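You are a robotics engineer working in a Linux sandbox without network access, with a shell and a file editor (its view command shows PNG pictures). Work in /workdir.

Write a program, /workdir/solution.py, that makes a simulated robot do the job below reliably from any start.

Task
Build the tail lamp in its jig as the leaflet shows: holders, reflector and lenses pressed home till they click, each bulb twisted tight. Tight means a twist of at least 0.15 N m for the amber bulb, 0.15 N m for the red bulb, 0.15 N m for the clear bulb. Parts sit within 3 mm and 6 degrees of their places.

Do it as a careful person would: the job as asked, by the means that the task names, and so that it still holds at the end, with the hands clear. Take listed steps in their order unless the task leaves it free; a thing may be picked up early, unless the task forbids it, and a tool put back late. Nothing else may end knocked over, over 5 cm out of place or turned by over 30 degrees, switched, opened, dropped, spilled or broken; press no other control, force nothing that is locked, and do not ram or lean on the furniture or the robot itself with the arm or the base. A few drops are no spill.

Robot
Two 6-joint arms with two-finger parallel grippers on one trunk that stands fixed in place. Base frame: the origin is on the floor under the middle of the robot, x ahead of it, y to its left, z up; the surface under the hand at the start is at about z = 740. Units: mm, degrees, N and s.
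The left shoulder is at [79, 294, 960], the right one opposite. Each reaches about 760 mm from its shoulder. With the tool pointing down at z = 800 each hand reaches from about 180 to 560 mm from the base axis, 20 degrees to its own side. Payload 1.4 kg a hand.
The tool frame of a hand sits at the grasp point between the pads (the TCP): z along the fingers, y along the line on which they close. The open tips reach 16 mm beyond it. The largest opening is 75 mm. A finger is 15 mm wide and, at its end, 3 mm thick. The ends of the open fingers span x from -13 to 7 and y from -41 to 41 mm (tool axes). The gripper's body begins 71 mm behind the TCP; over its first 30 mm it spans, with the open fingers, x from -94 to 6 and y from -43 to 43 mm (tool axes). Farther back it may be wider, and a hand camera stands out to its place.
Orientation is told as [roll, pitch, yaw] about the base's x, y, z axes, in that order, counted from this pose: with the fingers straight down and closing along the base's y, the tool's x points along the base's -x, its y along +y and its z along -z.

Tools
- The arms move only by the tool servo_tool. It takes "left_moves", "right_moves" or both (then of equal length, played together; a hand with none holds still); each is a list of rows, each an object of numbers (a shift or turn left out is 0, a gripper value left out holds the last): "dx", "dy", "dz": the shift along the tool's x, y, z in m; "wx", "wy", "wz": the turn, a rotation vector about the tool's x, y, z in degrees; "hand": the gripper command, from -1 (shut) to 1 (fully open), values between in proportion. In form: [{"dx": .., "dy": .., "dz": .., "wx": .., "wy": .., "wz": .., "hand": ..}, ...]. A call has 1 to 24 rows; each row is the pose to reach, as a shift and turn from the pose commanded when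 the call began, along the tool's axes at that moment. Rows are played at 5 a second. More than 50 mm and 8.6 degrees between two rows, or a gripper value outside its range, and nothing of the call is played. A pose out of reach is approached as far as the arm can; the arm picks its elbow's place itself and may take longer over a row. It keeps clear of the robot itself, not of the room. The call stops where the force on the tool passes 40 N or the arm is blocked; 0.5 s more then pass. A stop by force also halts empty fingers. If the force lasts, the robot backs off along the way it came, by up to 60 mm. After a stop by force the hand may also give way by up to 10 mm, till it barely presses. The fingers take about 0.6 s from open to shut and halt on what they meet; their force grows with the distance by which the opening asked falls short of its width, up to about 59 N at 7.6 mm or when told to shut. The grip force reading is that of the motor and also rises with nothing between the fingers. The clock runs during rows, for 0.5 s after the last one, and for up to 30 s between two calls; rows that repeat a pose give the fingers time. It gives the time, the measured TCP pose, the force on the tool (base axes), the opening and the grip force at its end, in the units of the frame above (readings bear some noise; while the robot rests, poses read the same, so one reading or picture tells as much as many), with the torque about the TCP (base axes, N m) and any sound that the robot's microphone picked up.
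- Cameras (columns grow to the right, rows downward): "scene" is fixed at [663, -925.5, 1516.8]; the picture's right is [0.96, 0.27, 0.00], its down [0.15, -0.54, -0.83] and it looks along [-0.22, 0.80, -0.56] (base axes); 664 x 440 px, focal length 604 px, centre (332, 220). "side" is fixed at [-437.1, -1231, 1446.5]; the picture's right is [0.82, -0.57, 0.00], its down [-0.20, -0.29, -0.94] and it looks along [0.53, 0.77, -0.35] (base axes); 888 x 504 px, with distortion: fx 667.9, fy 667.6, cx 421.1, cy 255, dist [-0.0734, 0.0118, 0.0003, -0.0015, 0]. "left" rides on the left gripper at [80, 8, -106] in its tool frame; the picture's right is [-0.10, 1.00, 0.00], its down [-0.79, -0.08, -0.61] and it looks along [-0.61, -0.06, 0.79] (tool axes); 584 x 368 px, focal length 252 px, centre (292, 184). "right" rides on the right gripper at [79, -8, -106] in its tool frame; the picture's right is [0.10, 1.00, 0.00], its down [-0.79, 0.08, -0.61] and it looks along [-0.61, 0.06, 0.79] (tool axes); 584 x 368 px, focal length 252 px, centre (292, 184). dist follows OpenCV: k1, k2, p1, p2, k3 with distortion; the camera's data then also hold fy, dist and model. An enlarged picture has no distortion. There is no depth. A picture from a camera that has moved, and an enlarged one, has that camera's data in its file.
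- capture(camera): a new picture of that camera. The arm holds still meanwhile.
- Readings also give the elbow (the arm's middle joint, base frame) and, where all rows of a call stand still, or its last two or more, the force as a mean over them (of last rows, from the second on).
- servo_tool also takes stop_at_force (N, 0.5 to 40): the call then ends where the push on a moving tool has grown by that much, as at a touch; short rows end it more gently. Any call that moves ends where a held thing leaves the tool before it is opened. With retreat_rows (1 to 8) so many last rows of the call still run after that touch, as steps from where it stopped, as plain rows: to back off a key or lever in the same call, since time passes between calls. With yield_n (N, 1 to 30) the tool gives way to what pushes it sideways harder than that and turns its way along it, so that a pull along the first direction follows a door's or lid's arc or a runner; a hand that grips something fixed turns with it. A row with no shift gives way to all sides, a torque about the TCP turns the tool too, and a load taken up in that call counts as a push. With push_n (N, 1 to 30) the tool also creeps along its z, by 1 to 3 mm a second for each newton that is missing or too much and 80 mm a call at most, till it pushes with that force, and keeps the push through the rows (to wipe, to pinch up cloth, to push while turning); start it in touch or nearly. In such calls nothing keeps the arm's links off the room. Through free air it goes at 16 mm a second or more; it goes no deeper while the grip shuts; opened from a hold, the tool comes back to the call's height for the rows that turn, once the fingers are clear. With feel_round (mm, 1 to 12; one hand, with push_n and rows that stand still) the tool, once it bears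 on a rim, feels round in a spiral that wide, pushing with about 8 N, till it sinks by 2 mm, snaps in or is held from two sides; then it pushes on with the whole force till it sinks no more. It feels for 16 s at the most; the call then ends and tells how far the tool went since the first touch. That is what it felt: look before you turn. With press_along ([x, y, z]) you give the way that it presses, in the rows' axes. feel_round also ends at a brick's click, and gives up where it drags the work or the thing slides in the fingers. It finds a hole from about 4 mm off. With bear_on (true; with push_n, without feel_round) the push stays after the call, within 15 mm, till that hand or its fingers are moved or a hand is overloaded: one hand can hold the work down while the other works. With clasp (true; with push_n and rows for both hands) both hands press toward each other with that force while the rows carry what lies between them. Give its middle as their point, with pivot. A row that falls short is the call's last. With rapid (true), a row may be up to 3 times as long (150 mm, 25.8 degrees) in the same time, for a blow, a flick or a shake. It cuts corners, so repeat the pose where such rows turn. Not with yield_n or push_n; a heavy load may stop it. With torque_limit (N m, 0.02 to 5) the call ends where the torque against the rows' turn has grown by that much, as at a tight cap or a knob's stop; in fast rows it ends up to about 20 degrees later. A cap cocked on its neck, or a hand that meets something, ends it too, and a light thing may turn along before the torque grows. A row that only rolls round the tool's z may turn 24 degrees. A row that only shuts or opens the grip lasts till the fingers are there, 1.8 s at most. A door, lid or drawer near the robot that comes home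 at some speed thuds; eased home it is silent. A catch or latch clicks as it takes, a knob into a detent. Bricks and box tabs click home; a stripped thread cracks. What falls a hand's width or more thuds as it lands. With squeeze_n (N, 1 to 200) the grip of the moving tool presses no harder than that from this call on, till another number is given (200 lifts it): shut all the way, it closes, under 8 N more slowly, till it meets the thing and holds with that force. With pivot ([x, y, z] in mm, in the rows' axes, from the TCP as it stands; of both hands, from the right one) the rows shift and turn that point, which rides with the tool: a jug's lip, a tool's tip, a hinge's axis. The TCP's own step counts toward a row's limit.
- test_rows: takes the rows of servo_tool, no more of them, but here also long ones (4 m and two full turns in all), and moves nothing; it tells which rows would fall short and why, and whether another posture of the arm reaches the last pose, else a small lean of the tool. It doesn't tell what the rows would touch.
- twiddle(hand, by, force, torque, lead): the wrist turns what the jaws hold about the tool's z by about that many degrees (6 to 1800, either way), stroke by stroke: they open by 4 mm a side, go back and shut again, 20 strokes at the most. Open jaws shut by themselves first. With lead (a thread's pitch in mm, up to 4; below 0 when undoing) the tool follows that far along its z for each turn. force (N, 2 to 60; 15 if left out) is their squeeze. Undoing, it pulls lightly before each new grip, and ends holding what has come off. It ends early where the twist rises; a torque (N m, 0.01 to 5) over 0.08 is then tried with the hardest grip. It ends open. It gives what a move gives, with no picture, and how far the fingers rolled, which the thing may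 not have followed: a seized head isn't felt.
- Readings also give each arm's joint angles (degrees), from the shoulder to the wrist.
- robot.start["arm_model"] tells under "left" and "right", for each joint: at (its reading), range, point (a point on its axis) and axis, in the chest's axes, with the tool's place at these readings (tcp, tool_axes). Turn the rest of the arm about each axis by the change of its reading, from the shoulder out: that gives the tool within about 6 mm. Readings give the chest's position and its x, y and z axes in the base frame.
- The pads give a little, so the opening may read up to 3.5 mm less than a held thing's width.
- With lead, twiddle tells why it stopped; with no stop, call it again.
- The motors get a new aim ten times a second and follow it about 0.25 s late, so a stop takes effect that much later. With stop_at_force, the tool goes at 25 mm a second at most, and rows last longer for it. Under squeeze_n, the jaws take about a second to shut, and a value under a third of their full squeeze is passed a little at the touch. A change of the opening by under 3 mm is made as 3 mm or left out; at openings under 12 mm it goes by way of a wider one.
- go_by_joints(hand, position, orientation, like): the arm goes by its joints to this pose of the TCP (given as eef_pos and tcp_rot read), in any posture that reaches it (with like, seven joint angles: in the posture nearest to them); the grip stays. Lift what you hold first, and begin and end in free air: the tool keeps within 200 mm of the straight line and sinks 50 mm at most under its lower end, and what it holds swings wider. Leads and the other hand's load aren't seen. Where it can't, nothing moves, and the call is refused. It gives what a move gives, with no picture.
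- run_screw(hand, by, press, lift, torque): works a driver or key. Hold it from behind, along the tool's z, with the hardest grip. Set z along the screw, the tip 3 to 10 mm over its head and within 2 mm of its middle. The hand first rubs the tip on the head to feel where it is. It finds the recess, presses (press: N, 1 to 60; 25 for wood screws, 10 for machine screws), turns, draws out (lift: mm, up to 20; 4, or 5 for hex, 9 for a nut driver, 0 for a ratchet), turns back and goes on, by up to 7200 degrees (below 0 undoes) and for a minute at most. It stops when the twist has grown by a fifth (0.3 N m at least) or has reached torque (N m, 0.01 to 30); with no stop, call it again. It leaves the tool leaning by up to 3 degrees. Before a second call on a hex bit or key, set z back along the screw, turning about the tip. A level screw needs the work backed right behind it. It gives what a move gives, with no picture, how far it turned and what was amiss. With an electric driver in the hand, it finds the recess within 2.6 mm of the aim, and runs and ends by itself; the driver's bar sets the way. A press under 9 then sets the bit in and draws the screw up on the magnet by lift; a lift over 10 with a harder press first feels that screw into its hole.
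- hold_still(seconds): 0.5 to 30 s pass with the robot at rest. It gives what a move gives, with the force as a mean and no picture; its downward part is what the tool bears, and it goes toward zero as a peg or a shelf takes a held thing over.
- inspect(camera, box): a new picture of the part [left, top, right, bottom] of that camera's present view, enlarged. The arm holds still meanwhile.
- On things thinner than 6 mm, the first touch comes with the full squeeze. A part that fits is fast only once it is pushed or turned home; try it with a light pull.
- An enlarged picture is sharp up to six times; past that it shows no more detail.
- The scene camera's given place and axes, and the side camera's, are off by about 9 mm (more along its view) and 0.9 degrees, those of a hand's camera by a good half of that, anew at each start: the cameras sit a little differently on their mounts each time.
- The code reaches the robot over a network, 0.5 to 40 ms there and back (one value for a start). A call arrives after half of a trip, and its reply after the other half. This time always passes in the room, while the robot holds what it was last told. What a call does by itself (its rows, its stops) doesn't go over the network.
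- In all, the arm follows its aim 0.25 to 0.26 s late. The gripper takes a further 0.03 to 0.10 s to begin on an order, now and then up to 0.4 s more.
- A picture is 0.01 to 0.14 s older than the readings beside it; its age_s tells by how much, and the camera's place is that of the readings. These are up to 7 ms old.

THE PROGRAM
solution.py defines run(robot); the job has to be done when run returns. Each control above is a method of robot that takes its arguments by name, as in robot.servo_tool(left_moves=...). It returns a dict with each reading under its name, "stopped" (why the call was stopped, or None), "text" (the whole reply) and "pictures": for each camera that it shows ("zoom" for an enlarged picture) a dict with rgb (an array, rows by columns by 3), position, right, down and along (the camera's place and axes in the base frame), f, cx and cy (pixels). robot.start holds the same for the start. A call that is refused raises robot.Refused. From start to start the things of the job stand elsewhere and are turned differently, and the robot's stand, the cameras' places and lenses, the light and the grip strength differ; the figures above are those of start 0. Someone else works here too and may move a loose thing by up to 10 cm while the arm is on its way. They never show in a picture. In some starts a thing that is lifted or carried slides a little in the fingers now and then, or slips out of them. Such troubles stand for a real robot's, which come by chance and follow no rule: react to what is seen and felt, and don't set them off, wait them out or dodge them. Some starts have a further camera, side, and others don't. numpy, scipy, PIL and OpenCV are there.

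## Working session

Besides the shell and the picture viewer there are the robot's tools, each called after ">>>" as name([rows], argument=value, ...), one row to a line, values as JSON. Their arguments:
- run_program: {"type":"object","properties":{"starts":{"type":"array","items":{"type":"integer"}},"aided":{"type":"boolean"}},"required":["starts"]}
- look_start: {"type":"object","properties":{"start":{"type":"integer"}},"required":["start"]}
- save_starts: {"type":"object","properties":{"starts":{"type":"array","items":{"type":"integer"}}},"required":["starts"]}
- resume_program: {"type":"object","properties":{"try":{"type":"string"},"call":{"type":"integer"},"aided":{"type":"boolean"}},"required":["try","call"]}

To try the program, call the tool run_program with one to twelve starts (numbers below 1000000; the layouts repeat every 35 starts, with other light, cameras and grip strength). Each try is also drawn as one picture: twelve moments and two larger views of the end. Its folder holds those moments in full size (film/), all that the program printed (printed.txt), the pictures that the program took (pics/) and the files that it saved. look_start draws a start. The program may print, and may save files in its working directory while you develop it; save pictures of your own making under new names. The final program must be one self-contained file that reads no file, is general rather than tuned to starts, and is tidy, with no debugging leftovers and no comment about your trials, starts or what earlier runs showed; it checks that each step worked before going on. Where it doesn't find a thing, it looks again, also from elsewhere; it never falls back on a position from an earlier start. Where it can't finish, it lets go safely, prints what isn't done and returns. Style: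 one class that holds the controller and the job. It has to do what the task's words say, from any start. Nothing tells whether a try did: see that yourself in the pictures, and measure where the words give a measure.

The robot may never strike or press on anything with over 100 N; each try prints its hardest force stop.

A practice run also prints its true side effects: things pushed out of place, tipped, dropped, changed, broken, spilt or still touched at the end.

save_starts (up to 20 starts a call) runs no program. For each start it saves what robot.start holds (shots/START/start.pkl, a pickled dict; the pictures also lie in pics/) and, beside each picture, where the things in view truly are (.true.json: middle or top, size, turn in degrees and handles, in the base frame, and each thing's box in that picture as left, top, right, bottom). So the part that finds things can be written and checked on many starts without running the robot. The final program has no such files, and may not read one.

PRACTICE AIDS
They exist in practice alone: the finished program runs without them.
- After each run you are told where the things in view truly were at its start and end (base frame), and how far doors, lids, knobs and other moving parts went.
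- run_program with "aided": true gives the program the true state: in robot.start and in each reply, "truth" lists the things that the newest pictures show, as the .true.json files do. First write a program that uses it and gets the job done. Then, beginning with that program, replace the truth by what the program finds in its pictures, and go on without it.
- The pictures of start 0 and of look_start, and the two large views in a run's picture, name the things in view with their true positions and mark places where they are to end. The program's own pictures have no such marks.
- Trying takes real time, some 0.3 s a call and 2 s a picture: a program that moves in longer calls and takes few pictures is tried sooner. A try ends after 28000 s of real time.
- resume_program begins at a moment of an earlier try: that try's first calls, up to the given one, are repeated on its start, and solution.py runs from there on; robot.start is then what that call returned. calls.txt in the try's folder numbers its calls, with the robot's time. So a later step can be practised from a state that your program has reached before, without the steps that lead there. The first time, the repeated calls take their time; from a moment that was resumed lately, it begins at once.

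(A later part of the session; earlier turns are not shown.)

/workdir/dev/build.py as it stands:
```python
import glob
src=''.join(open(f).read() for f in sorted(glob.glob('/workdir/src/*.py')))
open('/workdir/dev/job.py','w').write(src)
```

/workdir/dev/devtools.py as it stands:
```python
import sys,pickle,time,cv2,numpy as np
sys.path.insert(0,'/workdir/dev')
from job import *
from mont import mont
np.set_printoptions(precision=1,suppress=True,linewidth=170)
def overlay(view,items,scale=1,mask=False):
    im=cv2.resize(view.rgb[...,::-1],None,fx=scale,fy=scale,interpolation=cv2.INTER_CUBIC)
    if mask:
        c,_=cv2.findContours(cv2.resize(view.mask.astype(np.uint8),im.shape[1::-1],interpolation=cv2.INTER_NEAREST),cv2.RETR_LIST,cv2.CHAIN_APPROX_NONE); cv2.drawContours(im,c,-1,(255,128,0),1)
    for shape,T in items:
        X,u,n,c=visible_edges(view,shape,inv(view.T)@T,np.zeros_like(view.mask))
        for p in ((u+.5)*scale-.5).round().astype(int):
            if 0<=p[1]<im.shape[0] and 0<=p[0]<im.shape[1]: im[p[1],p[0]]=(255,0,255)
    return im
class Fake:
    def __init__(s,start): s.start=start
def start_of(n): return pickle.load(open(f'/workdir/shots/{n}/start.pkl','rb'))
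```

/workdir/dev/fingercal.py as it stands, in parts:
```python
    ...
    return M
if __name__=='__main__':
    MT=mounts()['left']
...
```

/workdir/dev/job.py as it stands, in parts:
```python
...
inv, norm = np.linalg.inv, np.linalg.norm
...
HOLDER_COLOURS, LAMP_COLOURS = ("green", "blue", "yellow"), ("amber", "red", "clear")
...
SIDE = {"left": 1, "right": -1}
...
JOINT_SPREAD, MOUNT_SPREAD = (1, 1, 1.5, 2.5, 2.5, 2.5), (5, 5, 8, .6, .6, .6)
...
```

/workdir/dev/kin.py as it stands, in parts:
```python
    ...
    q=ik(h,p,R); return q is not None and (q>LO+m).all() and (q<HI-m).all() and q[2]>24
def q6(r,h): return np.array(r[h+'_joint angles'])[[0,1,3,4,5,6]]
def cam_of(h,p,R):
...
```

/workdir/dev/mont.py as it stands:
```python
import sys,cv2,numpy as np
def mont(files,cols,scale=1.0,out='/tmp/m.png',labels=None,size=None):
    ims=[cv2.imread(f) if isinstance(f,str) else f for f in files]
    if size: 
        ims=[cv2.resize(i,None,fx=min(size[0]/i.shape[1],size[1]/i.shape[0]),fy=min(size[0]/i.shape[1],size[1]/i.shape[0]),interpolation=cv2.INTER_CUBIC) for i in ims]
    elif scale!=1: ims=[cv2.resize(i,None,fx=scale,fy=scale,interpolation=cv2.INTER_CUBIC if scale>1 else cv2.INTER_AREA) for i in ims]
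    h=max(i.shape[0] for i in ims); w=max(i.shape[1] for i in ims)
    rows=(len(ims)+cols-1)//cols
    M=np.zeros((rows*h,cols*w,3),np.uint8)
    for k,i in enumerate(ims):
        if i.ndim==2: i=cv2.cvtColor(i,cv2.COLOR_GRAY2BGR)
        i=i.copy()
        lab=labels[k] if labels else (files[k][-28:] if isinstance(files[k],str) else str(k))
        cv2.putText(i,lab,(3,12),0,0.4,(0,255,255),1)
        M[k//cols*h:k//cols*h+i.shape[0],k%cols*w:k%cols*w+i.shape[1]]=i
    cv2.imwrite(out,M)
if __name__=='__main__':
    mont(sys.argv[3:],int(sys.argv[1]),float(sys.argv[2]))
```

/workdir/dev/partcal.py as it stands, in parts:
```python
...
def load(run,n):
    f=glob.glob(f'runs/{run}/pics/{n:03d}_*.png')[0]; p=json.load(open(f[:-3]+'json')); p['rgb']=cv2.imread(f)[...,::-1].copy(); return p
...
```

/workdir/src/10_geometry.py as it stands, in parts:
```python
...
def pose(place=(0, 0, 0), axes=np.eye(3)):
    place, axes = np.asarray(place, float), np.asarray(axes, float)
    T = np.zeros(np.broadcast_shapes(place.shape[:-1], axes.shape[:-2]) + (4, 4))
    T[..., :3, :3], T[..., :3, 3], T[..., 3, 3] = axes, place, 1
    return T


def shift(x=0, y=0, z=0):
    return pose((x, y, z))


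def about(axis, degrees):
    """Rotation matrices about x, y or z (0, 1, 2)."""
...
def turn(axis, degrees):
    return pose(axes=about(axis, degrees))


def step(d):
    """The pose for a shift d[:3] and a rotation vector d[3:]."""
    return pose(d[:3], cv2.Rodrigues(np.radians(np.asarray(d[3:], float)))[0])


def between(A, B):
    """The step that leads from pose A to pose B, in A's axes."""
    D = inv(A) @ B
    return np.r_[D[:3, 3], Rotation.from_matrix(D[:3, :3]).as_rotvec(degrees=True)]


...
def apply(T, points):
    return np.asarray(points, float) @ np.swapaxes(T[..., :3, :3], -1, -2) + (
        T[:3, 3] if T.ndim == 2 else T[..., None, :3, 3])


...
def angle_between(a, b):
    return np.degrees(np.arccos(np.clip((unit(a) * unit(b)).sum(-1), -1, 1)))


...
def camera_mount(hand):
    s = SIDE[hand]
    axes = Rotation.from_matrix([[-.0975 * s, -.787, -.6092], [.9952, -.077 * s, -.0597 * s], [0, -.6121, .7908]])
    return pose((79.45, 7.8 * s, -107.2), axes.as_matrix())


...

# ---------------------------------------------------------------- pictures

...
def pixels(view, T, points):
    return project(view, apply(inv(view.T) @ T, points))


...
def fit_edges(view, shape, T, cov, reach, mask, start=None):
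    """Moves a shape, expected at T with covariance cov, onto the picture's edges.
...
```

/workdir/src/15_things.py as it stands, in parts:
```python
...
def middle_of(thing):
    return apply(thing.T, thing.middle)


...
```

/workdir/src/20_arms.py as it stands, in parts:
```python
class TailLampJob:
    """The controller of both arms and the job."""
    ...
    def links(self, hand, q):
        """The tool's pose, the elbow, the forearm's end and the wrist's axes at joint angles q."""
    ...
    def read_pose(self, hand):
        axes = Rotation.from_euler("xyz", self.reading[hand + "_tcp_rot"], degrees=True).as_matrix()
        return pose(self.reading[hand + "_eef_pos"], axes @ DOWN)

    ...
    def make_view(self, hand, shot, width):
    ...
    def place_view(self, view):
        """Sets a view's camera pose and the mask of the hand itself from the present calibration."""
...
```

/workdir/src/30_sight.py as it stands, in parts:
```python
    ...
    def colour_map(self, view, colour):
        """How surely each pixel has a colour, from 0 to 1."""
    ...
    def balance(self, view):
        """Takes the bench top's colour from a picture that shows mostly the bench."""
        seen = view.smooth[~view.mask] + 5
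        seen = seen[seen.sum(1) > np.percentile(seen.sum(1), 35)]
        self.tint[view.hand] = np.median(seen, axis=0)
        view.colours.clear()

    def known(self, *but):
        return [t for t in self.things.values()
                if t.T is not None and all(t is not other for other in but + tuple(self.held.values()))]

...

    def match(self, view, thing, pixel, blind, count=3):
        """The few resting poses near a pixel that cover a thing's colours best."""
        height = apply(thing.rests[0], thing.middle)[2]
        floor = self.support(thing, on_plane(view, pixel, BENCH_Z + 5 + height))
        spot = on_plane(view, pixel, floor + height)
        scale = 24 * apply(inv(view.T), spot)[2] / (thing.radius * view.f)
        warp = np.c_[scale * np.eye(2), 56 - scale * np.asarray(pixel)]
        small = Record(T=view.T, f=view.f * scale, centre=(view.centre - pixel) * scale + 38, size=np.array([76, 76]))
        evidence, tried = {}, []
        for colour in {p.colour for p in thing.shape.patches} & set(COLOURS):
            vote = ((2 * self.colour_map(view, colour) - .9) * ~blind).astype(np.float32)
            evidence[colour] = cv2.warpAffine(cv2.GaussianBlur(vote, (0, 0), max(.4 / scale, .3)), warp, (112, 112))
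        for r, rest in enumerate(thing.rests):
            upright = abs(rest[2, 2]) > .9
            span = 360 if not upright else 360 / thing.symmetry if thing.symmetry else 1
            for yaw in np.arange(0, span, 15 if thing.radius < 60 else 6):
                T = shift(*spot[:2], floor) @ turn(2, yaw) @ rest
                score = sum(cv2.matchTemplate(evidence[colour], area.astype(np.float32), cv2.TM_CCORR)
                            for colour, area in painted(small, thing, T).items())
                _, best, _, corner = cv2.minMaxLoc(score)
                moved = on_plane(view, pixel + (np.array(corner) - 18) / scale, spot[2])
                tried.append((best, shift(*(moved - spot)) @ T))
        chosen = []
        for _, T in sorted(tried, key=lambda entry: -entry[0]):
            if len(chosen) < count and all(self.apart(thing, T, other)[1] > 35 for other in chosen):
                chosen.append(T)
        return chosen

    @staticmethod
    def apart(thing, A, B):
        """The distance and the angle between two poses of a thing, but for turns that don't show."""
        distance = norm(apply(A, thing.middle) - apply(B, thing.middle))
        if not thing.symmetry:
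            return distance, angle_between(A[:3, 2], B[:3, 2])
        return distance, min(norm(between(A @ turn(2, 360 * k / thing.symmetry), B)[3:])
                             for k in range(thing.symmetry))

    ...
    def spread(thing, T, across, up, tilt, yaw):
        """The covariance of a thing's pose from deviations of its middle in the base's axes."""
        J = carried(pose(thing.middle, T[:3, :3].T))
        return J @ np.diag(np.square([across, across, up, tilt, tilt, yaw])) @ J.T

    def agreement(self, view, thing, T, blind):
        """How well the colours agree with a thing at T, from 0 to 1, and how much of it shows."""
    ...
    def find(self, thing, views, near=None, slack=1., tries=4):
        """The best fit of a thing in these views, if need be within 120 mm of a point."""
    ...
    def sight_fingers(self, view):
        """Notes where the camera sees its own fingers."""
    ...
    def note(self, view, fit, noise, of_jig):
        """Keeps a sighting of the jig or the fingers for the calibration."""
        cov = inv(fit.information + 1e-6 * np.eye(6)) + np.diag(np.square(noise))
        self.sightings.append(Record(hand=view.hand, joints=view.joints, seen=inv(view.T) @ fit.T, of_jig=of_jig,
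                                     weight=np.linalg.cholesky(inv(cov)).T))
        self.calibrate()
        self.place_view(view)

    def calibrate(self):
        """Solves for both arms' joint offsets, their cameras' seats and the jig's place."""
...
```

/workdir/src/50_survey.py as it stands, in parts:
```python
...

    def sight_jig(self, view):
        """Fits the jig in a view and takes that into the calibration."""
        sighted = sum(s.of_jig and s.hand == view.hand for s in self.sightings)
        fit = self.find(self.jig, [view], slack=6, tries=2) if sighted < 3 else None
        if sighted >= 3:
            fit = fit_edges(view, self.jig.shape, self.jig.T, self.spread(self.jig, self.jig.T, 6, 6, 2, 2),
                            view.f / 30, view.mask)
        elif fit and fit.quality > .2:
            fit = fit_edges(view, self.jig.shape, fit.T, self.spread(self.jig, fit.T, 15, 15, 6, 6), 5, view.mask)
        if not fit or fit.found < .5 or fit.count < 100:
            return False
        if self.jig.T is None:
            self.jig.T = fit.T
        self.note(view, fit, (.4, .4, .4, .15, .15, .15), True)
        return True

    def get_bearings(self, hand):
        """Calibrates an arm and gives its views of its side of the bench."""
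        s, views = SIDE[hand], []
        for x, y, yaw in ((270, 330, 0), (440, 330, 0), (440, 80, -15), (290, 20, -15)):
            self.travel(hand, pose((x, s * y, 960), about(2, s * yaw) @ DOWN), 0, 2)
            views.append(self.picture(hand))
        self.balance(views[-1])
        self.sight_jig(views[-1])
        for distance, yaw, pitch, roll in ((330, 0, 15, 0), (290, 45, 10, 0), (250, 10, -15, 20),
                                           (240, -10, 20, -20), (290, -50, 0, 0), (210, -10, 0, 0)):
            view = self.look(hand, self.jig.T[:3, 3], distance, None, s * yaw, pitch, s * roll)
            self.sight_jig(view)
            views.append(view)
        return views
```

>>> run_program(starts=[4,17], aided=true)

```text
start 4: the program crashed; ended at 11 s after 9 calls; force stops 0; side effects: none; picture: runs/007_start4/film.png
truly, at the start (base frame, mm): tail lamp housing middle [365.0, 0.0, 752.0], turned -96.0 degrees; green bulb holder middle [611.0, -220.0, 755.0], turned -156.0 degrees; blue bulb holder middle [383.0, -366.0, 765.0], turned -93.0 degrees; yellow bulb holder middle [590.0, -350.0, 756.0], turned 171.0 degrees; amber bulb middle [501.0, -24.0, 759.0], turned -162.0 degrees; red bulb middle [447.0, -248.0, 751.0], turned -161.0 degrees; clear bulb middle [379.0, -461.0, 751.0], turned -66.0 degrees; red reflector middle [385.0, -220.0, 747.0], turned -135.0 degrees; amber lens middle [617.0, -87.0, 768.0], turned -34.0 degrees; red lens middle [605.0, 171.0, 768.0], turned 108.0 degrees; clear lens middle [615.0, 78.0, 768.0], turned -88.0 degrees; bulb board middle [465.0, -341.0, 751.0], turned -84.0 degrees; orange lead middle [327.0, -605.0, 743.0]; white lead middle [415.0, -605.0, 743.0]
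truly, at the end (base frame, mm): tail lamp housing middle [365.0, 0.0, 752.0], turned -96.0 degrees; green bulb holder middle [611.0, -220.0, 755.0], turned -156.0 degrees; blue bulb holder middle [383.0, -366.0, 765.0], turned -93.0 degrees; yellow bulb holder middle [590.0, -350.0, 756.0], turned 171.0 degrees; amber bulb middle [501.0, -24.0, 759.0], turned -162.0 degrees; red bulb middle [447.0, -248.0, 751.0], turned -161.0 degrees; clear bulb middle [379.0, -461.0, 751.0], turned -66.0 degrees; red reflector middle [385.0, -220.0, 747.0], turned -135.0 degrees; amber lens middle [617.0, -87.0, 768.0], turned -34.0 degrees; red lens middle [605.0, 171.0, 768.0], turned 108.0 degrees; clear lens middle [615.0, 78.0, 768.0], turned -88.0 degrees; bulb board middle [465.0, -341.0, 751.0], turned -84.0 degrees; orange lead middle [327.0, -605.0, 743.0]; white lead middle [415.0, -605.0, 743.0]
Traceback (most recent call last):
  File "solution.py", line 16, in run
    views=[v for h in SIDE for v in j.get_bearings(h)]
                                    ~~~~~~~~~~~~~~^^^
  File "/workdir/dev/job.py", line 905, in get_bearings
    view = self.look(hand, self.jig.T[:3, 3], distance, None, s * yaw, pitch, s * roll)
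                           ~~~~~~~~~~^^^^^^^
TypeError: 'NoneType' object is not subscriptable

start 17: the program crashed; ended at 12 s after 9 calls; force stops 0; side effects: none; picture: runs/007_start17/film.png
truly, at the start (base frame, mm): tail lamp housing middle [354.0, 38.0, 752.0], turned -86.0 degrees; green bulb holder middle [400.0, -171.0, 755.0], turned 169.0 degrees; blue bulb holder middle [306.0, -379.0, 755.0], turned -123.0 degrees; yellow bulb holder middle [516.0, -68.0, 763.0], turned -42.0 degrees; amber bulb middle [561.0, -181.0, 754.0], turned 58.0 degrees; red bulb middle [310.0, -227.0, 751.0], turned 121.0 degrees; clear bulb middle [459.0, -254.0, 755.0], turned 120.0 degrees; red reflector middle [484.0, -447.0, 747.0], turned 151.0 degrees; amber lens middle [547.0, 307.0, 768.0], turned -54.0 degrees; red lens middle [529.0, 208.0, 768.0], turned -29.0 degrees; clear lens middle [445.0, 286.0, 768.0], turned -2.0 degrees; bulb board middle [443.0, -327.0, 751.0], turned -91.0 degrees
truly, at the end (base frame, mm): tail lamp housing middle [354.0, 38.0, 752.0], turned -86.0 degrees; green bulb holder middle [400.0, -171.0, 755.0], turned 169.0 degrees; blue bulb holder middle [306.0, -379.0, 755.0], turned -123.0 degrees; yellow bulb holder middle [516.0, -68.0, 763.0], turned -42.0 degrees; amber bulb middle [561.0, -181.0, 754.0], turned 58.0 degrees; red bulb middle [310.0, -227.0, 751.0], turned 121.0 degrees; clear bulb middle [459.0, -254.0, 755.0], turned 120.0 degrees; red reflector middle [484.0, -447.0, 747.0], turned 151.0 degrees; amber lens middle [547.0, 307.0, 768.0], turned -54.0 degrees; red lens middle [529.0, 208.0, 768.0], turned -29.0 degrees; clear lens middle [445.0, 286.0, 768.0], turned -2.0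 degrees; bulb board middle [443.0, -327.0, 751.0], turned -91.0 degrees; orange lead middle [327.0, -605.0, 743.0]; white lead middle [415.0, -605.0, 743.0]
Traceback (most recent call last):
  File "solution.py", line 16, in run
    views=[v for h in SIDE for v in j.get_bearings(h)]
                                    ~~~~~~~~~~~~~~^^^
  File "/workdir/dev/job.py", line 905, in get_bearings
    view = self.look(hand, self.jig.T[:3, 3], distance, None, s * yaw, pitch, s * roll)
                           ~~~~~~~~~~^^^^^^^
TypeError: 'NoneType' object is not subscriptable
```

```bash
cd /workdir; cat runs/007_start4/calls.txt | cut -c1-150; python3 dev/mont.py 4 .75 runs/007_start{4,17}/pics/00[1-9]_left.png
```

```text
1 1.9 s servo_tool
2 3.5 s servo_tool
3 3.5 s capture
4 6.1 s servo_tool
5 6.1 s capture
6 8.7 s servo_tool
7 8.7 s capture
8 10.6 s servo_tool
9 10.6 s capture
```

View /tmp/m.png

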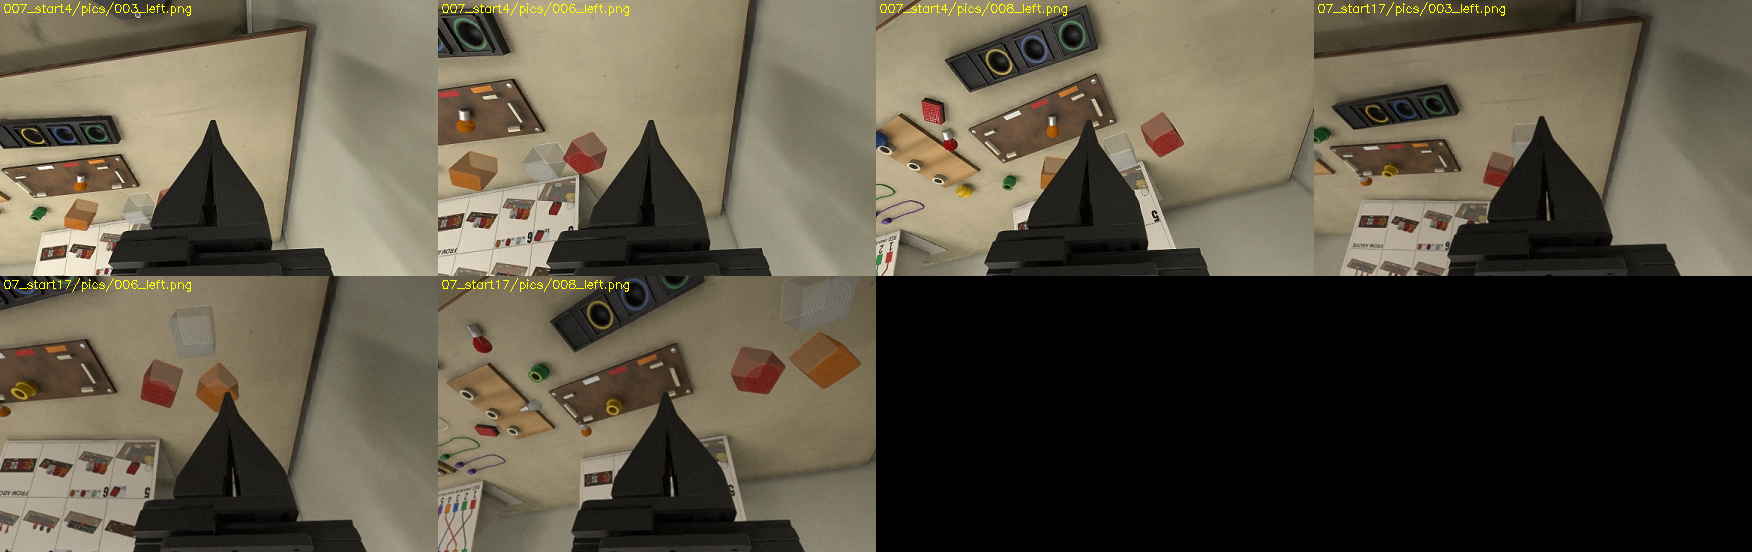

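```bash
cd /workdir; ls runs/007_start4/pics; cat >> dev/devtools.py <<'E'
import json,glob
def shot(f):
    p=json.load(open(f[:-3]+'json')); p['rgb']=cv2.imread(f)[...,::-1].copy(); return p
E
cat > /tmp/t2.py <<'E'
import sys; sys.path.insert(0,'/workdir/dev')
from devtools import *
ims=[]
for n in (4,17):
    st=start_of(n); j=TailLampJob(Fake(st)); h='left'
    j.sight_fingers(j.make_view(h,st['pictures'][h],75.))
    f=sorted(glob.glob(f'runs/007_start{n}/pics/*left.png'))[-1]
    v=j.make_view(h,shot(f),0); j.balance(v); print(f,j.tint)
    f=j.find(j.jig,[v],slack=6,tries=2); print(f and (f.quality,f.found,f.count,f.colour))
    ims+=[overlay(v,[(j.jig.shape,f.T)] if f else [],1,True),(j.colour_map(v,'brown')*255).astype(np.uint8)]
mont(ims,2)
E
python3 /tmp/t2.py
```

```text
000_left.json
000_left.png
000_right.json
000_right.png
000_scene.json
000_scene.png
000_side.json
000_side.png
003_left.json
003_left.png
006_left.json
006_left.png
008_left.json
008_left.png
010_left.json
010_left.png
runs/007_start4/pics/010_left.png {'left': array([172.3, 159.7, 128.7], dtype=float32), 'right': array([1., 1., 1.])}
(np.float64(0.08854702197041663), np.float64(0.3630434782608696), 460, np.float64(0.43262904426685717))
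runs/007_start17/pics/010_left.png {'left': array([140.5, 127.8, 102.4], dtype=float32), 'right': array([1., 1., 1.])}
(np.float64(0.07643000933618405), np.float64(0.3435700575815739), 521, np.float64(0.38322719414812273))
```

View /tmp/m.png

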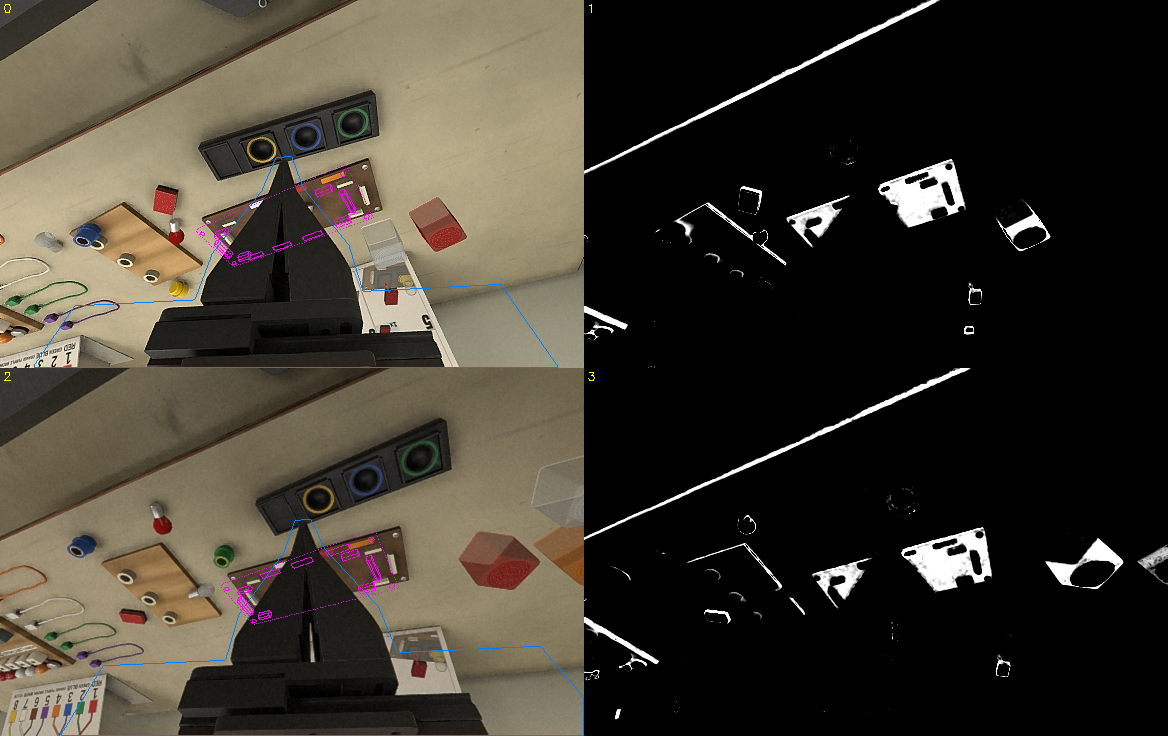

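```bash
cd /workdir; python3 - <<'E'
p='/workdir/src/30_sight.py'; s=open(p).read()
s=s.replace("def match(self, view, thing, pixel, blind, count=3):","def match(self, view, thing, pixel, blind, again=2):")
s=s.replace('''        chosen = []
        for _, T in sorted(tried, key=lambda entry: -entry[0]):
            if len(chosen) < count and all(self.apart(thing, T, other)[1] > 35 for other in chosen):
                chosen.append(T)
''','''        chosen = []
        for _, T in sorted(tried, key=lambda entry: -entry[0]):
            if len(chosen) < 3 and all(self.apart(thing, T, other)[1] > 35 for other in chosen):
                chosen.append(T)
        better = pixels(view, chosen[0], thing.middle)
        if again and norm(better - pixel) * scale > (2 if thing.radius > 60 else 8):
            return self.match(view, thing, better, blind, again - 1)
''')
open(p,'w').write(s)
p='/workdir/src/50_survey.py'; s=open(p).read()
a=s.index('    def sight_jig'); b=s.index('    def get_bearings')
s=s[:a]+'''    def sight_jig(self, views):
        """Fits the jig in the best of these views and takes that into the calibration."""
        view, T, reach = views[0], self.jig.T, 8
        if sum(s.of_jig and s.hand == view.hand for s in self.sightings) < 4:
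            fit = self.find(self.jig, views, slack=6, tries=3)
            if not fit or fit.quality < .3:
                return False
            view, T, reach = fit.view, fit.T, 5
        fit = fit_edges(view, self.jig.shape, T, self.spread(self.jig, T, 10, 10, 4, 4), reach, view.mask)
        if not fit or fit.found < .55 or fit.count < 100:
            return False
        if self.jig.T is None:
            self.jig.T = fit.T
        self.note(view, fit, (.4, .4, .4, .15, .15, .15), True)
        return True

'''+s[b:]
s=s.replace("self.sight_jig(views[-1])","self.sight_jig(views)").replace("self.sight_jig(view)\n","self.sight_jig([view])\n")
s=s.replace("self.balance(views[-1])","self.balance(views[2])")
open(p,'w').write(s)
E
python3 dev/build.py; python3 /tmp/t2.py
```

```text
runs/007_start4/pics/010_left.png {'left': array([172.3, 159.7, 128.7], dtype=float32), 'right': array([1., 1., 1.])}
(np.float64(0.5029196335808985), np.float64(0.8716904276985743), 491, np.float64(0.814986577890985))
runs/007_start17/pics/010_left.png {'left': array([140.5, 127.8, 102.4], dtype=float32), 'right': array([1., 1., 1.])}
(np.float64(0.4803536379730685), np.float64(0.836852207293666), 521, np.float64(0.7903262294599313))
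```

>>> run_program(starts=[4,17], aided=true)

```text
start 4: the program ran to its end; ended at 101 s after 67 calls; force stops 0; side effects: none; picture: runs/008_start4/film.png
truly, at the start (base frame, mm): tail lamp housing middle [365.0, 0.0, 752.0], turned -96.0 degrees; green bulb holder middle [611.0, -220.0, 755.0], turned -156.0 degrees; blue bulb holder middle [383.0, -366.0, 765.0], turned -93.0 degrees; yellow bulb holder middle [590.0, -350.0, 756.0], turned 171.0 degrees; amber bulb middle [501.0, -24.0, 759.0], turned -162.0 degrees; red bulb middle [447.0, -248.0, 751.0], turned -161.0 degrees; clear bulb middle [379.0, -461.0, 751.0], turned -66.0 degrees; red reflector middle [385.0, -220.0, 747.0], turned -135.0 degrees; amber lens middle [617.0, -87.0, 768.0], turned -34.0 degrees; red lens middle [605.0, 171.0, 768.0], turned 108.0 degrees; clear lens middle [615.0, 78.0, 768.0], turned -88.0 degrees; bulb board middle [465.0, -341.0, 751.0], turned -84.0 degrees; orange lead middle [327.0, -605.0, 743.0]; white lead middle [415.0, -605.0, 743.0]
truly, at the end (base frame, mm): tail lamp housing middle [365.0, 0.0, 752.0], turned -96.0 degrees; green bulb holder middle [611.0, -220.0, 755.0], turned -156.0 degrees; blue bulb holder middle [383.0, -366.0, 765.0], turned -93.0 degrees; yellow bulb holder middle [590.0, -350.0, 756.0], turned 171.0 degrees; amber bulb middle [501.0, -24.0, 759.0], turned -162.0 degrees; red bulb middle [447.0, -248.0, 751.0], turned -161.0 degrees; clear bulb middle [379.0, -461.0, 751.0], turned -66.0 degrees; red reflector middle [385.0, -220.0, 747.0], turned -135.0 degrees; amber lens middle [617.0, -87.0, 768.0], turned -34.0 degrees; red lens middle [605.0, 171.0, 768.0], turned 108.0 degrees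; clear lens middle [615.0, 78.0, 768.0], turned -88.0 degrees; tail lamp leaflet middle [802.0, -85.0, 873.0], turned -85.0 degrees; bulb board middle [465.0, -341.0, 751.0], turned -84.0 degrees; orange lead middle [327.0, -605.0, 743.0]; white lead middle [415.0, -605.0, 743.0]
[[-0.7  1.3 -1.6  1.1  1.2 -2.   2.  -5.   3.8 -0.5  0.1  0.4]
 [ 1.  -0.1  0.5 -2.3  1.7  2.9 -1.8 -3.   0.6 -0.4  0.3  0.7]] [504.  -45.1 748. ] 16 47
62 100.8

start 17: the program ran to its end; ended at 106 s after 67 calls; force stops 0; side effects: none; picture: runs/008_start17/film.png
truly, at the start (base frame, mm): tail lamp housing middle [354.0, 38.0, 752.0], turned -86.0 degrees; green bulb holder middle [400.0, -171.0, 755.0], turned 169.0 degrees; blue bulb holder middle [306.0, -379.0, 755.0], turned -123.0 degrees; yellow bulb holder middle [516.0, -68.0, 763.0], turned -42.0 degrees; amber bulb middle [561.0, -181.0, 754.0], turned 58.0 degrees; red bulb middle [310.0, -227.0, 751.0], turned 121.0 degrees; clear bulb middle [459.0, -254.0, 755.0], turned 120.0 degrees; red reflector middle [484.0, -447.0, 747.0], turned 151.0 degrees; amber lens middle [547.0, 307.0, 768.0], turned -54.0 degrees; red lens middle [529.0, 208.0, 768.0], turned -29.0 degrees; clear lens middle [445.0, 286.0, 768.0], turned -2.0 degrees; bulb board middle [443.0, -327.0, 751.0], turned -91.0 degrees
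truly, at the end (base frame, mm): tail lamp housing middle [354.0, 38.0, 752.0], turned -86.0 degrees; green bulb holder middle [400.0, -171.0, 755.0], turned 169.0 degrees; blue bulb holder middle [306.0, -379.0, 755.0], turned -123.0 degrees; yellow bulb holder middle [493.0, 5.0, 763.0], turned -42.0 degrees; amber bulb middle [561.0, -181.0, 754.0], turned 58.0 degrees; red bulb middle [310.0, -227.0, 751.0], turned 121.0 degrees; clear bulb middle [459.0, -254.0, 755.0], turned 120.0 degrees; red reflector middle [484.0, -447.0, 747.0], turned 151.0 degrees; amber lens middle [547.0, 307.0, 768.0], turned -54.0 degrees; red lens middle [529.0, 208.0, 768.0], turned -29.0 degrees; clear lens middle [445.0, 286.0, 768.0], turned -2.0 degrees; bulb board middle [443.0, -327.0, 751.0], turned -91.0 degrees; orange lead middle [327.0, -605.0, 743.0]; white lead middle [415.0, -605.0, 743.0]
[[ 2.8  1.  -1.3 -2.4 -2.7 -1.4 -6.  -0.3  4.3 -0.3 -0.4 -0.1]
 [-3.8  0.2  1.6  4.   1.1 -1.8 -0.  -1.4 -7.3 -0.7 -0.8 -0.3]] [491.7 -82.1 748. ] 15 45
61 105.5
```

```bash
cd /workdir; cat >> dev/devtools.py <<'E'
NAMES={'housing':'tail lamp housing','reflector':'red reflector','leaflet':'tail lamp leaflet','board':'bulb board',**{c+' holder':c+' bulb holder' for c in HOLDER_COLOURS}}
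def revive(j,v):
    v.smooth=cv2.GaussianBlur(v.rgb.astype(np.float32),(0,0),.6+v.f/2000); v.colours={}; j.place_view(v); return v
def load(run,cls=None):
    d=pickle.load(open(f'/workdir/runs/{run}/data.pkl','rb')); j=(cls or TailLampJob)(Fake(d['start']))
    j.sightings,j.solved,j.jig.T,j.tint=d['sightings'],d['solved'],d['jig'],d['tint']; j.calibrate()
    for v in d['views']+[v for _,v in d['close']]: revive(j,v)
    return j,d
E
cat > /tmp/t3.py <<'E'
import sys; sys.path.insert(0,'/workdir/dev')
from devtools import *
j,d=load(sys.argv[1])
for s in j.sightings:
    t=inv(j.links(s.hand,s.joints+j.joint_offset[s.hand])[0])@j.jig.T if s.of_jig else np.eye(4)
    m=between(s.seen,inv(j.mount[s.hand])@t); print(s.hand,s.of_jig,m,round(norm(s.weight@m),1))
for name,t in j.things.items():
    if name=='jig': continue
    t0=time.time(); f=j.find(t,d['views']); tr=d['truth'].get(NAMES.get(name,name))
    if f: t.T=f.T; print(name,np.round([f.quality,f.colour,f.found,f.shown],2).tolist(),tr and middle_of(t)-tr['centre'],round(angle_between(t.T[:3,2],(0,0,1))),tr and tr['tilt'],round(time.time()-t0,1))
    else: print(name,None)
mont([overlay(v,[(t.shape,t.T) for t in j.known()]) for v in d['views'][::2]][:9],3)
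E
python3 /tmp/t3.py 008_start17
```

```text
left False [-0.   0.5  2.9  0.2  0.9 -0.3] 5.0
right False [-0.4  0.5  1.9 -0.4  0.9  0. ] 3.6
left True [ 0.   1.2 -0.2  0.3  0.2  0. ] 2.8
left True [ 0.3  0.   0.8  0.3 -0.1 -0.1] 2.3
left True [ 0.5 -0.5 -0.1 -0.1  0.3 -0. ] 2.6
left True [-0.2 -0.   0.3  0.7  0.1 -0.1] 2.4
left True [-0.9 -0.5 -0.2 -0.1  0.5  0. ] 3.6
left True [-0.4 -0.4 -0.2 -0.3  0.1 -0.3] 2.9
right True [ 0.2  1.1  2.1  0.5 -0.3 -0. ] 4.9
right True [-0.2 -1.5 -0.5  0.1 -0.2  0.1] 4.0
right True [-0.5 -0.5  0.4  1.1 -0.2  0.4] 3.9
right True [-0.1 -0.6 -0.   0.4 -0.1 -0.2] 2.5
right True [ 0.8  1.6 -1.2  0.4 -0.3  0.2] 5.9
right True [ 1.  -0.5 -0.7  0.4 -0.4  0.1] 4.1
right True [-0.   0.9  0.8 -0.1 -0.3  0. ] 3.5
leaflet [0.18, 0.64, 0.58, 0.34] [-181.6   31.9   -2.4] 4 0 0.8
board [0.75, 0.88, 0.85, 0.99] [-25.7 -29.9  -0.8] 4 0 1.0
housing [0.75, 0.86, 0.87, 0.98] [ -1.3 -23.6  -0.6] 0 0 1.6
amber lens [0.54, 0.6, 0.9, 1.0] [ 20.4 -35.2  -2. ] 1 0 0.2
red lens [0.67, 0.67, 1.0, 0.87] [  9.2 -33.8  -0.7] 0 0 0.2
clear lens [0.67, 0.67, 1.0, 0.9] [ 12.4 -28.2  -1.5] 1 0 0.2
green holder [0.55, 0.79, 0.69, 0.97] [-13.8 -26.4  -0.5] 1 0 0.4
blue holder [0.5, 0.72, 0.7, 1.0] [-28.4 -25.   -2.4] 102 0 0.4
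yellow holder [0.71, 0.9, 0.79, 1.0] [  13.4 -105.7    1.7] 1 0 0.4
reflector [0.8, 0.85, 0.95, 1.0] [-32.5 -31.8  -6. ] 6 0 0.3
amber bulb [0.57, 0.84, 0.71, 0.67] [ -6.3 -51.6  -3.2] 81 99 0.4
red bulb [0.71, 0.93, 0.93, 0.58] [-22.2 -20.8  -3.4] 82 81 0.5
clear bulb [0.62, 0.7, 0.89, 0.96] [-21.4 -27.2  -3. ] 85 104 0.4
```

View /tmp/m.png

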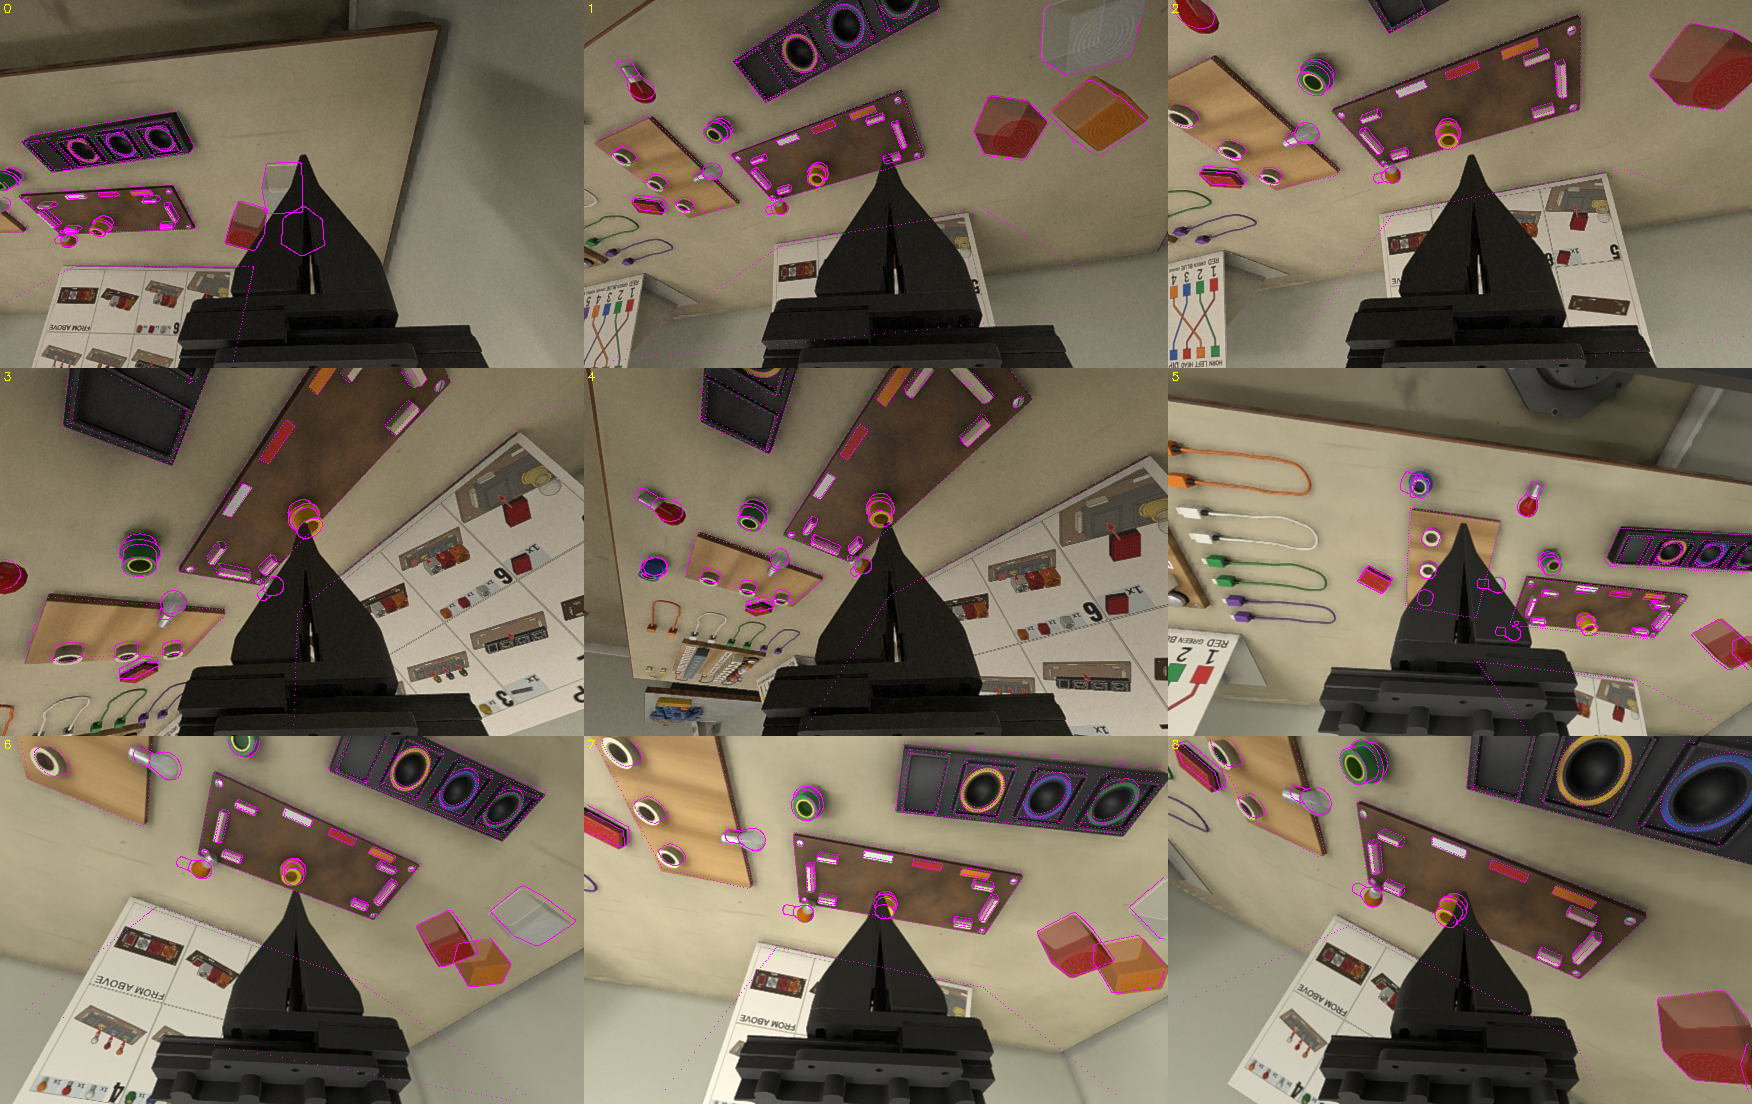

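```bash
cd /workdir; cat > /tmp/t4.py <<'E'
import sys; sys.path.insert(0,'/workdir/dev')
from devtools import *
w=0
for n in range(35):
    st=start_of(n); j=TailLampJob(Fake(st))
    for h in SIDE:
        q=np.array(st[h+'_joint angles'])[[0,1,3,4,5,6]]; w=np.maximum(w,np.abs(between(j.links(h,q)[0],j.read_pose(h))))
print(w)
for run in ('008_start4','008_start17'):
  j,d=load(run)
  for name in('leaflet',): pass
  for h in SIDE:
    A=[];B=[]
    for name,t in j.things.items():
        if name in('jig','leaflet','board') or 'yellow' in name or 'bulb' in name: continue
        f=j.find(t,[v for v in d['views'] if v.hand==h]); tr=d['truth'].get(NAMES.get(name,name))
        if f and f.quality>.5: A.append(apply(f.T,t.middle)[:2]); B.append(tr['centre'][:2])
    A,B=np.array(A),np.array(B); sh=j.shoulder[h][:2]
    r=least_squares(lambda x:((B-sh)@about(2,x[2])[:2,:2].T*(1+x[3]/100)+sh+x[:2]-A).ravel(),np.zeros(4),loss='soft_l1'); print(run,h,len(A),r.x,r.fun,j.joint_offset[h])
E
python3 /tmp/t4.py
```

```text
[0.5 0.7 0.6 0.1 0.1 0.1]
008_start4 left 5 [-1.5  1.8  0.5  0.9] [-1.3  0.4  0.5  0.4 -2.  -1.5  1.2 17.3  0.6 -2.4] [-0.7  1.3 -1.6  1.1  1.2 -2. ]
008_start4 right 4 [ 8.1 -4.1  1.   0.6] [ 0.1 -0.1 -0.2  0.2  0.  -0.7  0.1  0.5] [ 1.  -0.1  0.5 -2.3  1.7  2.9]
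008_start17 left 7 [12.1 -5.8 -3.2  0.6] [  -0.1    0.1   -1.6   -0.4   -0.     0.4    0.5    0.6    0.8   -0.5    3.2    2.4 -398.4 -495.5] [ 2.8  1.  -1.3 -2.4 -2.7 -1.4]
008_start17 right 5 [-23.2  -2.7  -4.    0.5] [ 0.6  1.2 -0.   0.2 -0.7 -2.1 -0.2  0.8  0.3 -0.9] [-3.8  0.2  1.6  4.   1.1 -1.8]
```

```bash
cd /workdir; cat > dev/abscal.py <<'E'
import sys; sys.path.insert(0,'/workdir/dev')
from devtools import *
def gather(run):
    j,d=load(run); obs=[]
    views=d['views']+[v for _,v in d['close']]
    for name,t in j.things.items():
        if t.kind not in('housing','lens','reflector'): continue
        f=j.find(t,d['views']); tr=d['truth'][NAMES.get(name,name)]; t.T=f.T
        yaw=np.degrees(np.arctan2(f.T[1,0],f.T[0,0])); per=360/t.symmetry; y=tr['yaw']+per*round((yaw-tr['yaw'])/per)
        TT=shift(*tr['centre'][:2],740)@turn(2,y)
        for v in views:
            g=fit_edges(v,t.shape,t.T,j.spread(t,t.T,10,10,4,4),5*v.f/252,v.mask)
            if g and g.found>.8 and j.agreement(v,t,g.T,v.mask)[1]>.9:
                cov=inv(g.information+1e-6*np.eye(6))+np.diag(np.square([.7,.7,.7,.3,.3,.5]))
                obs.append(Record(hand=v.hand,joints=v.joints,seen=inv(v.T)@g.T,T=TT,weight=np.linalg.cholesky(inv(cov)).T,name=name))
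    return j,obs
if __name__=='__main__':
  for run in sys.argv[1:]:
    j,obs=gather(run); print(run,len(obs))
    for model in('joints','+base','+flange','+both'):
        def res(x,full=False):
            out=[]; J=shift(x[0],x[1],748)@turn(2,x[2]); R=[]
            for k,h in enumerate(SIDE):
                p=x[3+24*k:27+24*k]; out.append(p/np.r_[[5]*6,MOUNT_SPREAD,[30]*3+[5]*3 if model in('+base','+both') else [1e-3]*6,[30]*3+[5]*3 if model in('+flange','+both') else [1e-3]*6])
                M=camera_mount(h)@step(p[6:12]); S=pose(j.shoulder[h]); B=S@step(p[12:18])@inv(S); F=step(p[18:])
                for s in j.sightings+obs:
                    if s.hand!=h: continue
                    tool=B@j.links(h,s.joints+p[:6])[0]@F
                    tg=inv(tool)@s.T if hasattr(s,'T') else inv(tool)@J if s.of_jig else np.eye(4)
                    m=s.weight@between(s.seen,inv(M)@tg); out.append(m/(1+m@m/40)**.25); R.append(norm(m))
            return np.array(R) if full else np.concatenate(out)
        x0=np.r_[j.jig.T[:2,3],np.degrees(np.arctan2(j.jig.T[1,0],j.jig.T[0,0])),np.zeros(48)]
        r=least_squares(res,x0,method='lm',xtol=1e-4,ftol=1e-4); print(model,round(2*r.cost),np.median(res(r.x,True)).round(1),r.x[:3]); print(r.x[3:].reshape(2,24))
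E
python3 dev/abscal.py 008_start17 008_start4
```

```text
008_start17 37
joints 2858 9.1 [498.1 -52.9 -90.1]
[[ 0.5  0.1  0.9 -2.8 -1.6 -0.8 -2.6 -2.2 -2.9 -0.5 -0.8 -1.  -0.   0.  -0.   0.   0.  -0.   0.   0.  -0.   0.  -0.  -0. ]
 [-1.4  1.8 -2.1  4.7  0.7 -2.5  2.9  1.8 -1.8 -0.1 -0.9 -1.2  0.   0.   0.  -0.  -0.  -0.  -0.   0.   0.   0.  -0.  -0. ]]
+base 1142 3.7 [498.7 -50.7 -90.1]
[[ -0.2   1.   -0.8  -2.9  -2.5  -1.1  -5.6  -0.4   4.8  -0.1  -0.6  -0.3 -16.    4.3   3.3   0.4  -0.3   0.2   0.   -0.   -0.    0.   -0.    0. ]
 [  0.   -0.9   1.1   5.    0.8  -1.9  -1.5  -2.   -7.3  -0.7  -0.6   0.3  22.    4.7  -4.8  -1.2   0.1   0.    0.   -0.   -0.    0.   -0.    0. ]]
+flange 2677 8.7 [497.8 -52.5 -90.1]
[[  0.5   0.5   1.2  -3.6  -1.6  -0.3  -5.6  -0.7   6.6   0.3  -0.4  -0.3  -0.    0.   -0.    0.    0.   -0.    6.8   4.3 -12.2   0.9  -0.6   0.2]
 [ -1.5   1.3  -1.3   4.5   0.3  -1.5  -1.   -0.2  -5.5   0.1  -0.2   0.    0.    0.    0.   -0.   -0.   -0.   -6.2   3.1   2.    1.6  -0.5  -1.6]]
+both 1096 3.2 [498.5 -50.6 -90.1]
[[ -0.2   1.   -0.9  -2.8  -2.4  -0.7  -5.6  -0.7   6.6   0.3  -0.4  -0.3 -15.4   3.7  -0.    0.4  -0.3   0.2   0.5   0.3  -4.8   0.3  -0.4   0.7]
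 [  0.   -1.    1.1   5.1   0.8  -0.8  -1.1  -0.2  -5.5   0.1  -0.2   0.   22.4   5.7  -7.   -1.2   0.1   0.    1.1  -3.   -3.4  -0.   -0.9  -0.7]]
008_start4 37
joints 1266 4.8 [499.1 -49.1 -89.9]
[[-0.1  0.8 -0.6  0.7  0.8 -1.9  1.  -5.3  3.4 -1.   0.4  0.7  0.  -0.   0.   0.  -0.   0.   0.  -0.  -0.  -0.  -0.   0. ]
 [ 0.8 -0.4  1.4 -2.4  1.7  3.  -3.1 -4.3 -3.  -0.8  0.3  0.9 -0.  -0.  -0.  -0.   0.   0.   0.  -0.  -0.  -0.  -0.   0. ]]
+base 879 3.2 [498.3 -49.9 -90.1]
[[  0.1   1.1   0.3  -0.    0.9  -1.7   2.6  -3.9   2.5  -0.5   0.2   0.1   1.1  -0.3   1.5   0.3  -0.8  -0.1   0.   -0.   -0.   -0.   -0.    0. ]
 [  0.2   0.8  -0.2  -2.3   1.8   2.7  -3.   -2.9   0.6  -0.2   0.5   1.  -11.8   1.9   1.4  -0.4  -0.7   0.2   0.   -0.   -0.   -0.   -0.    0. ]]
+flange 1161 4.5 [499.  -49.2 -89.9]
[[-0.2  0.9 -0.5  0.5  0.7 -1.1  3.5 -3.5  5.6  0.3  0.1 -0.1  0.  -0.   0.   0.  -0.   0.   1.2 -1.7 -3.3 -0.6 -1.3  1.2]
 [ 0.8 -0.3  1.5 -2.6  1.7  1.6 -0.9 -3.1  3.5  0.3  0.1  0.3 -0.  -0.  -0.  -0.   0.   0.   2.8 -1.2 -7.2 -0.6 -1.   1.7]]
+both 805 3.1 [498.2 -49.7 -90.1]
[[  0.2   0.9   0.2   0.3   0.9  -0.9   3.5  -3.5   5.6   0.3   0.1  -0.1   2.6  -0.7  -3.2   0.3  -0.8  -0.2   1.2   0.4  -6.2  -0.1  -0.8   0.9]
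 [  0.2   0.8  -0.2  -2.2   1.8   1.5  -0.9  -3.1   3.5   0.3   0.1   0.3 -11.4   2.4  -1.1  -0.3  -0.7   0.2   0.6  -0.8  -4.9  -0.8  -0.4   1.5]]
```

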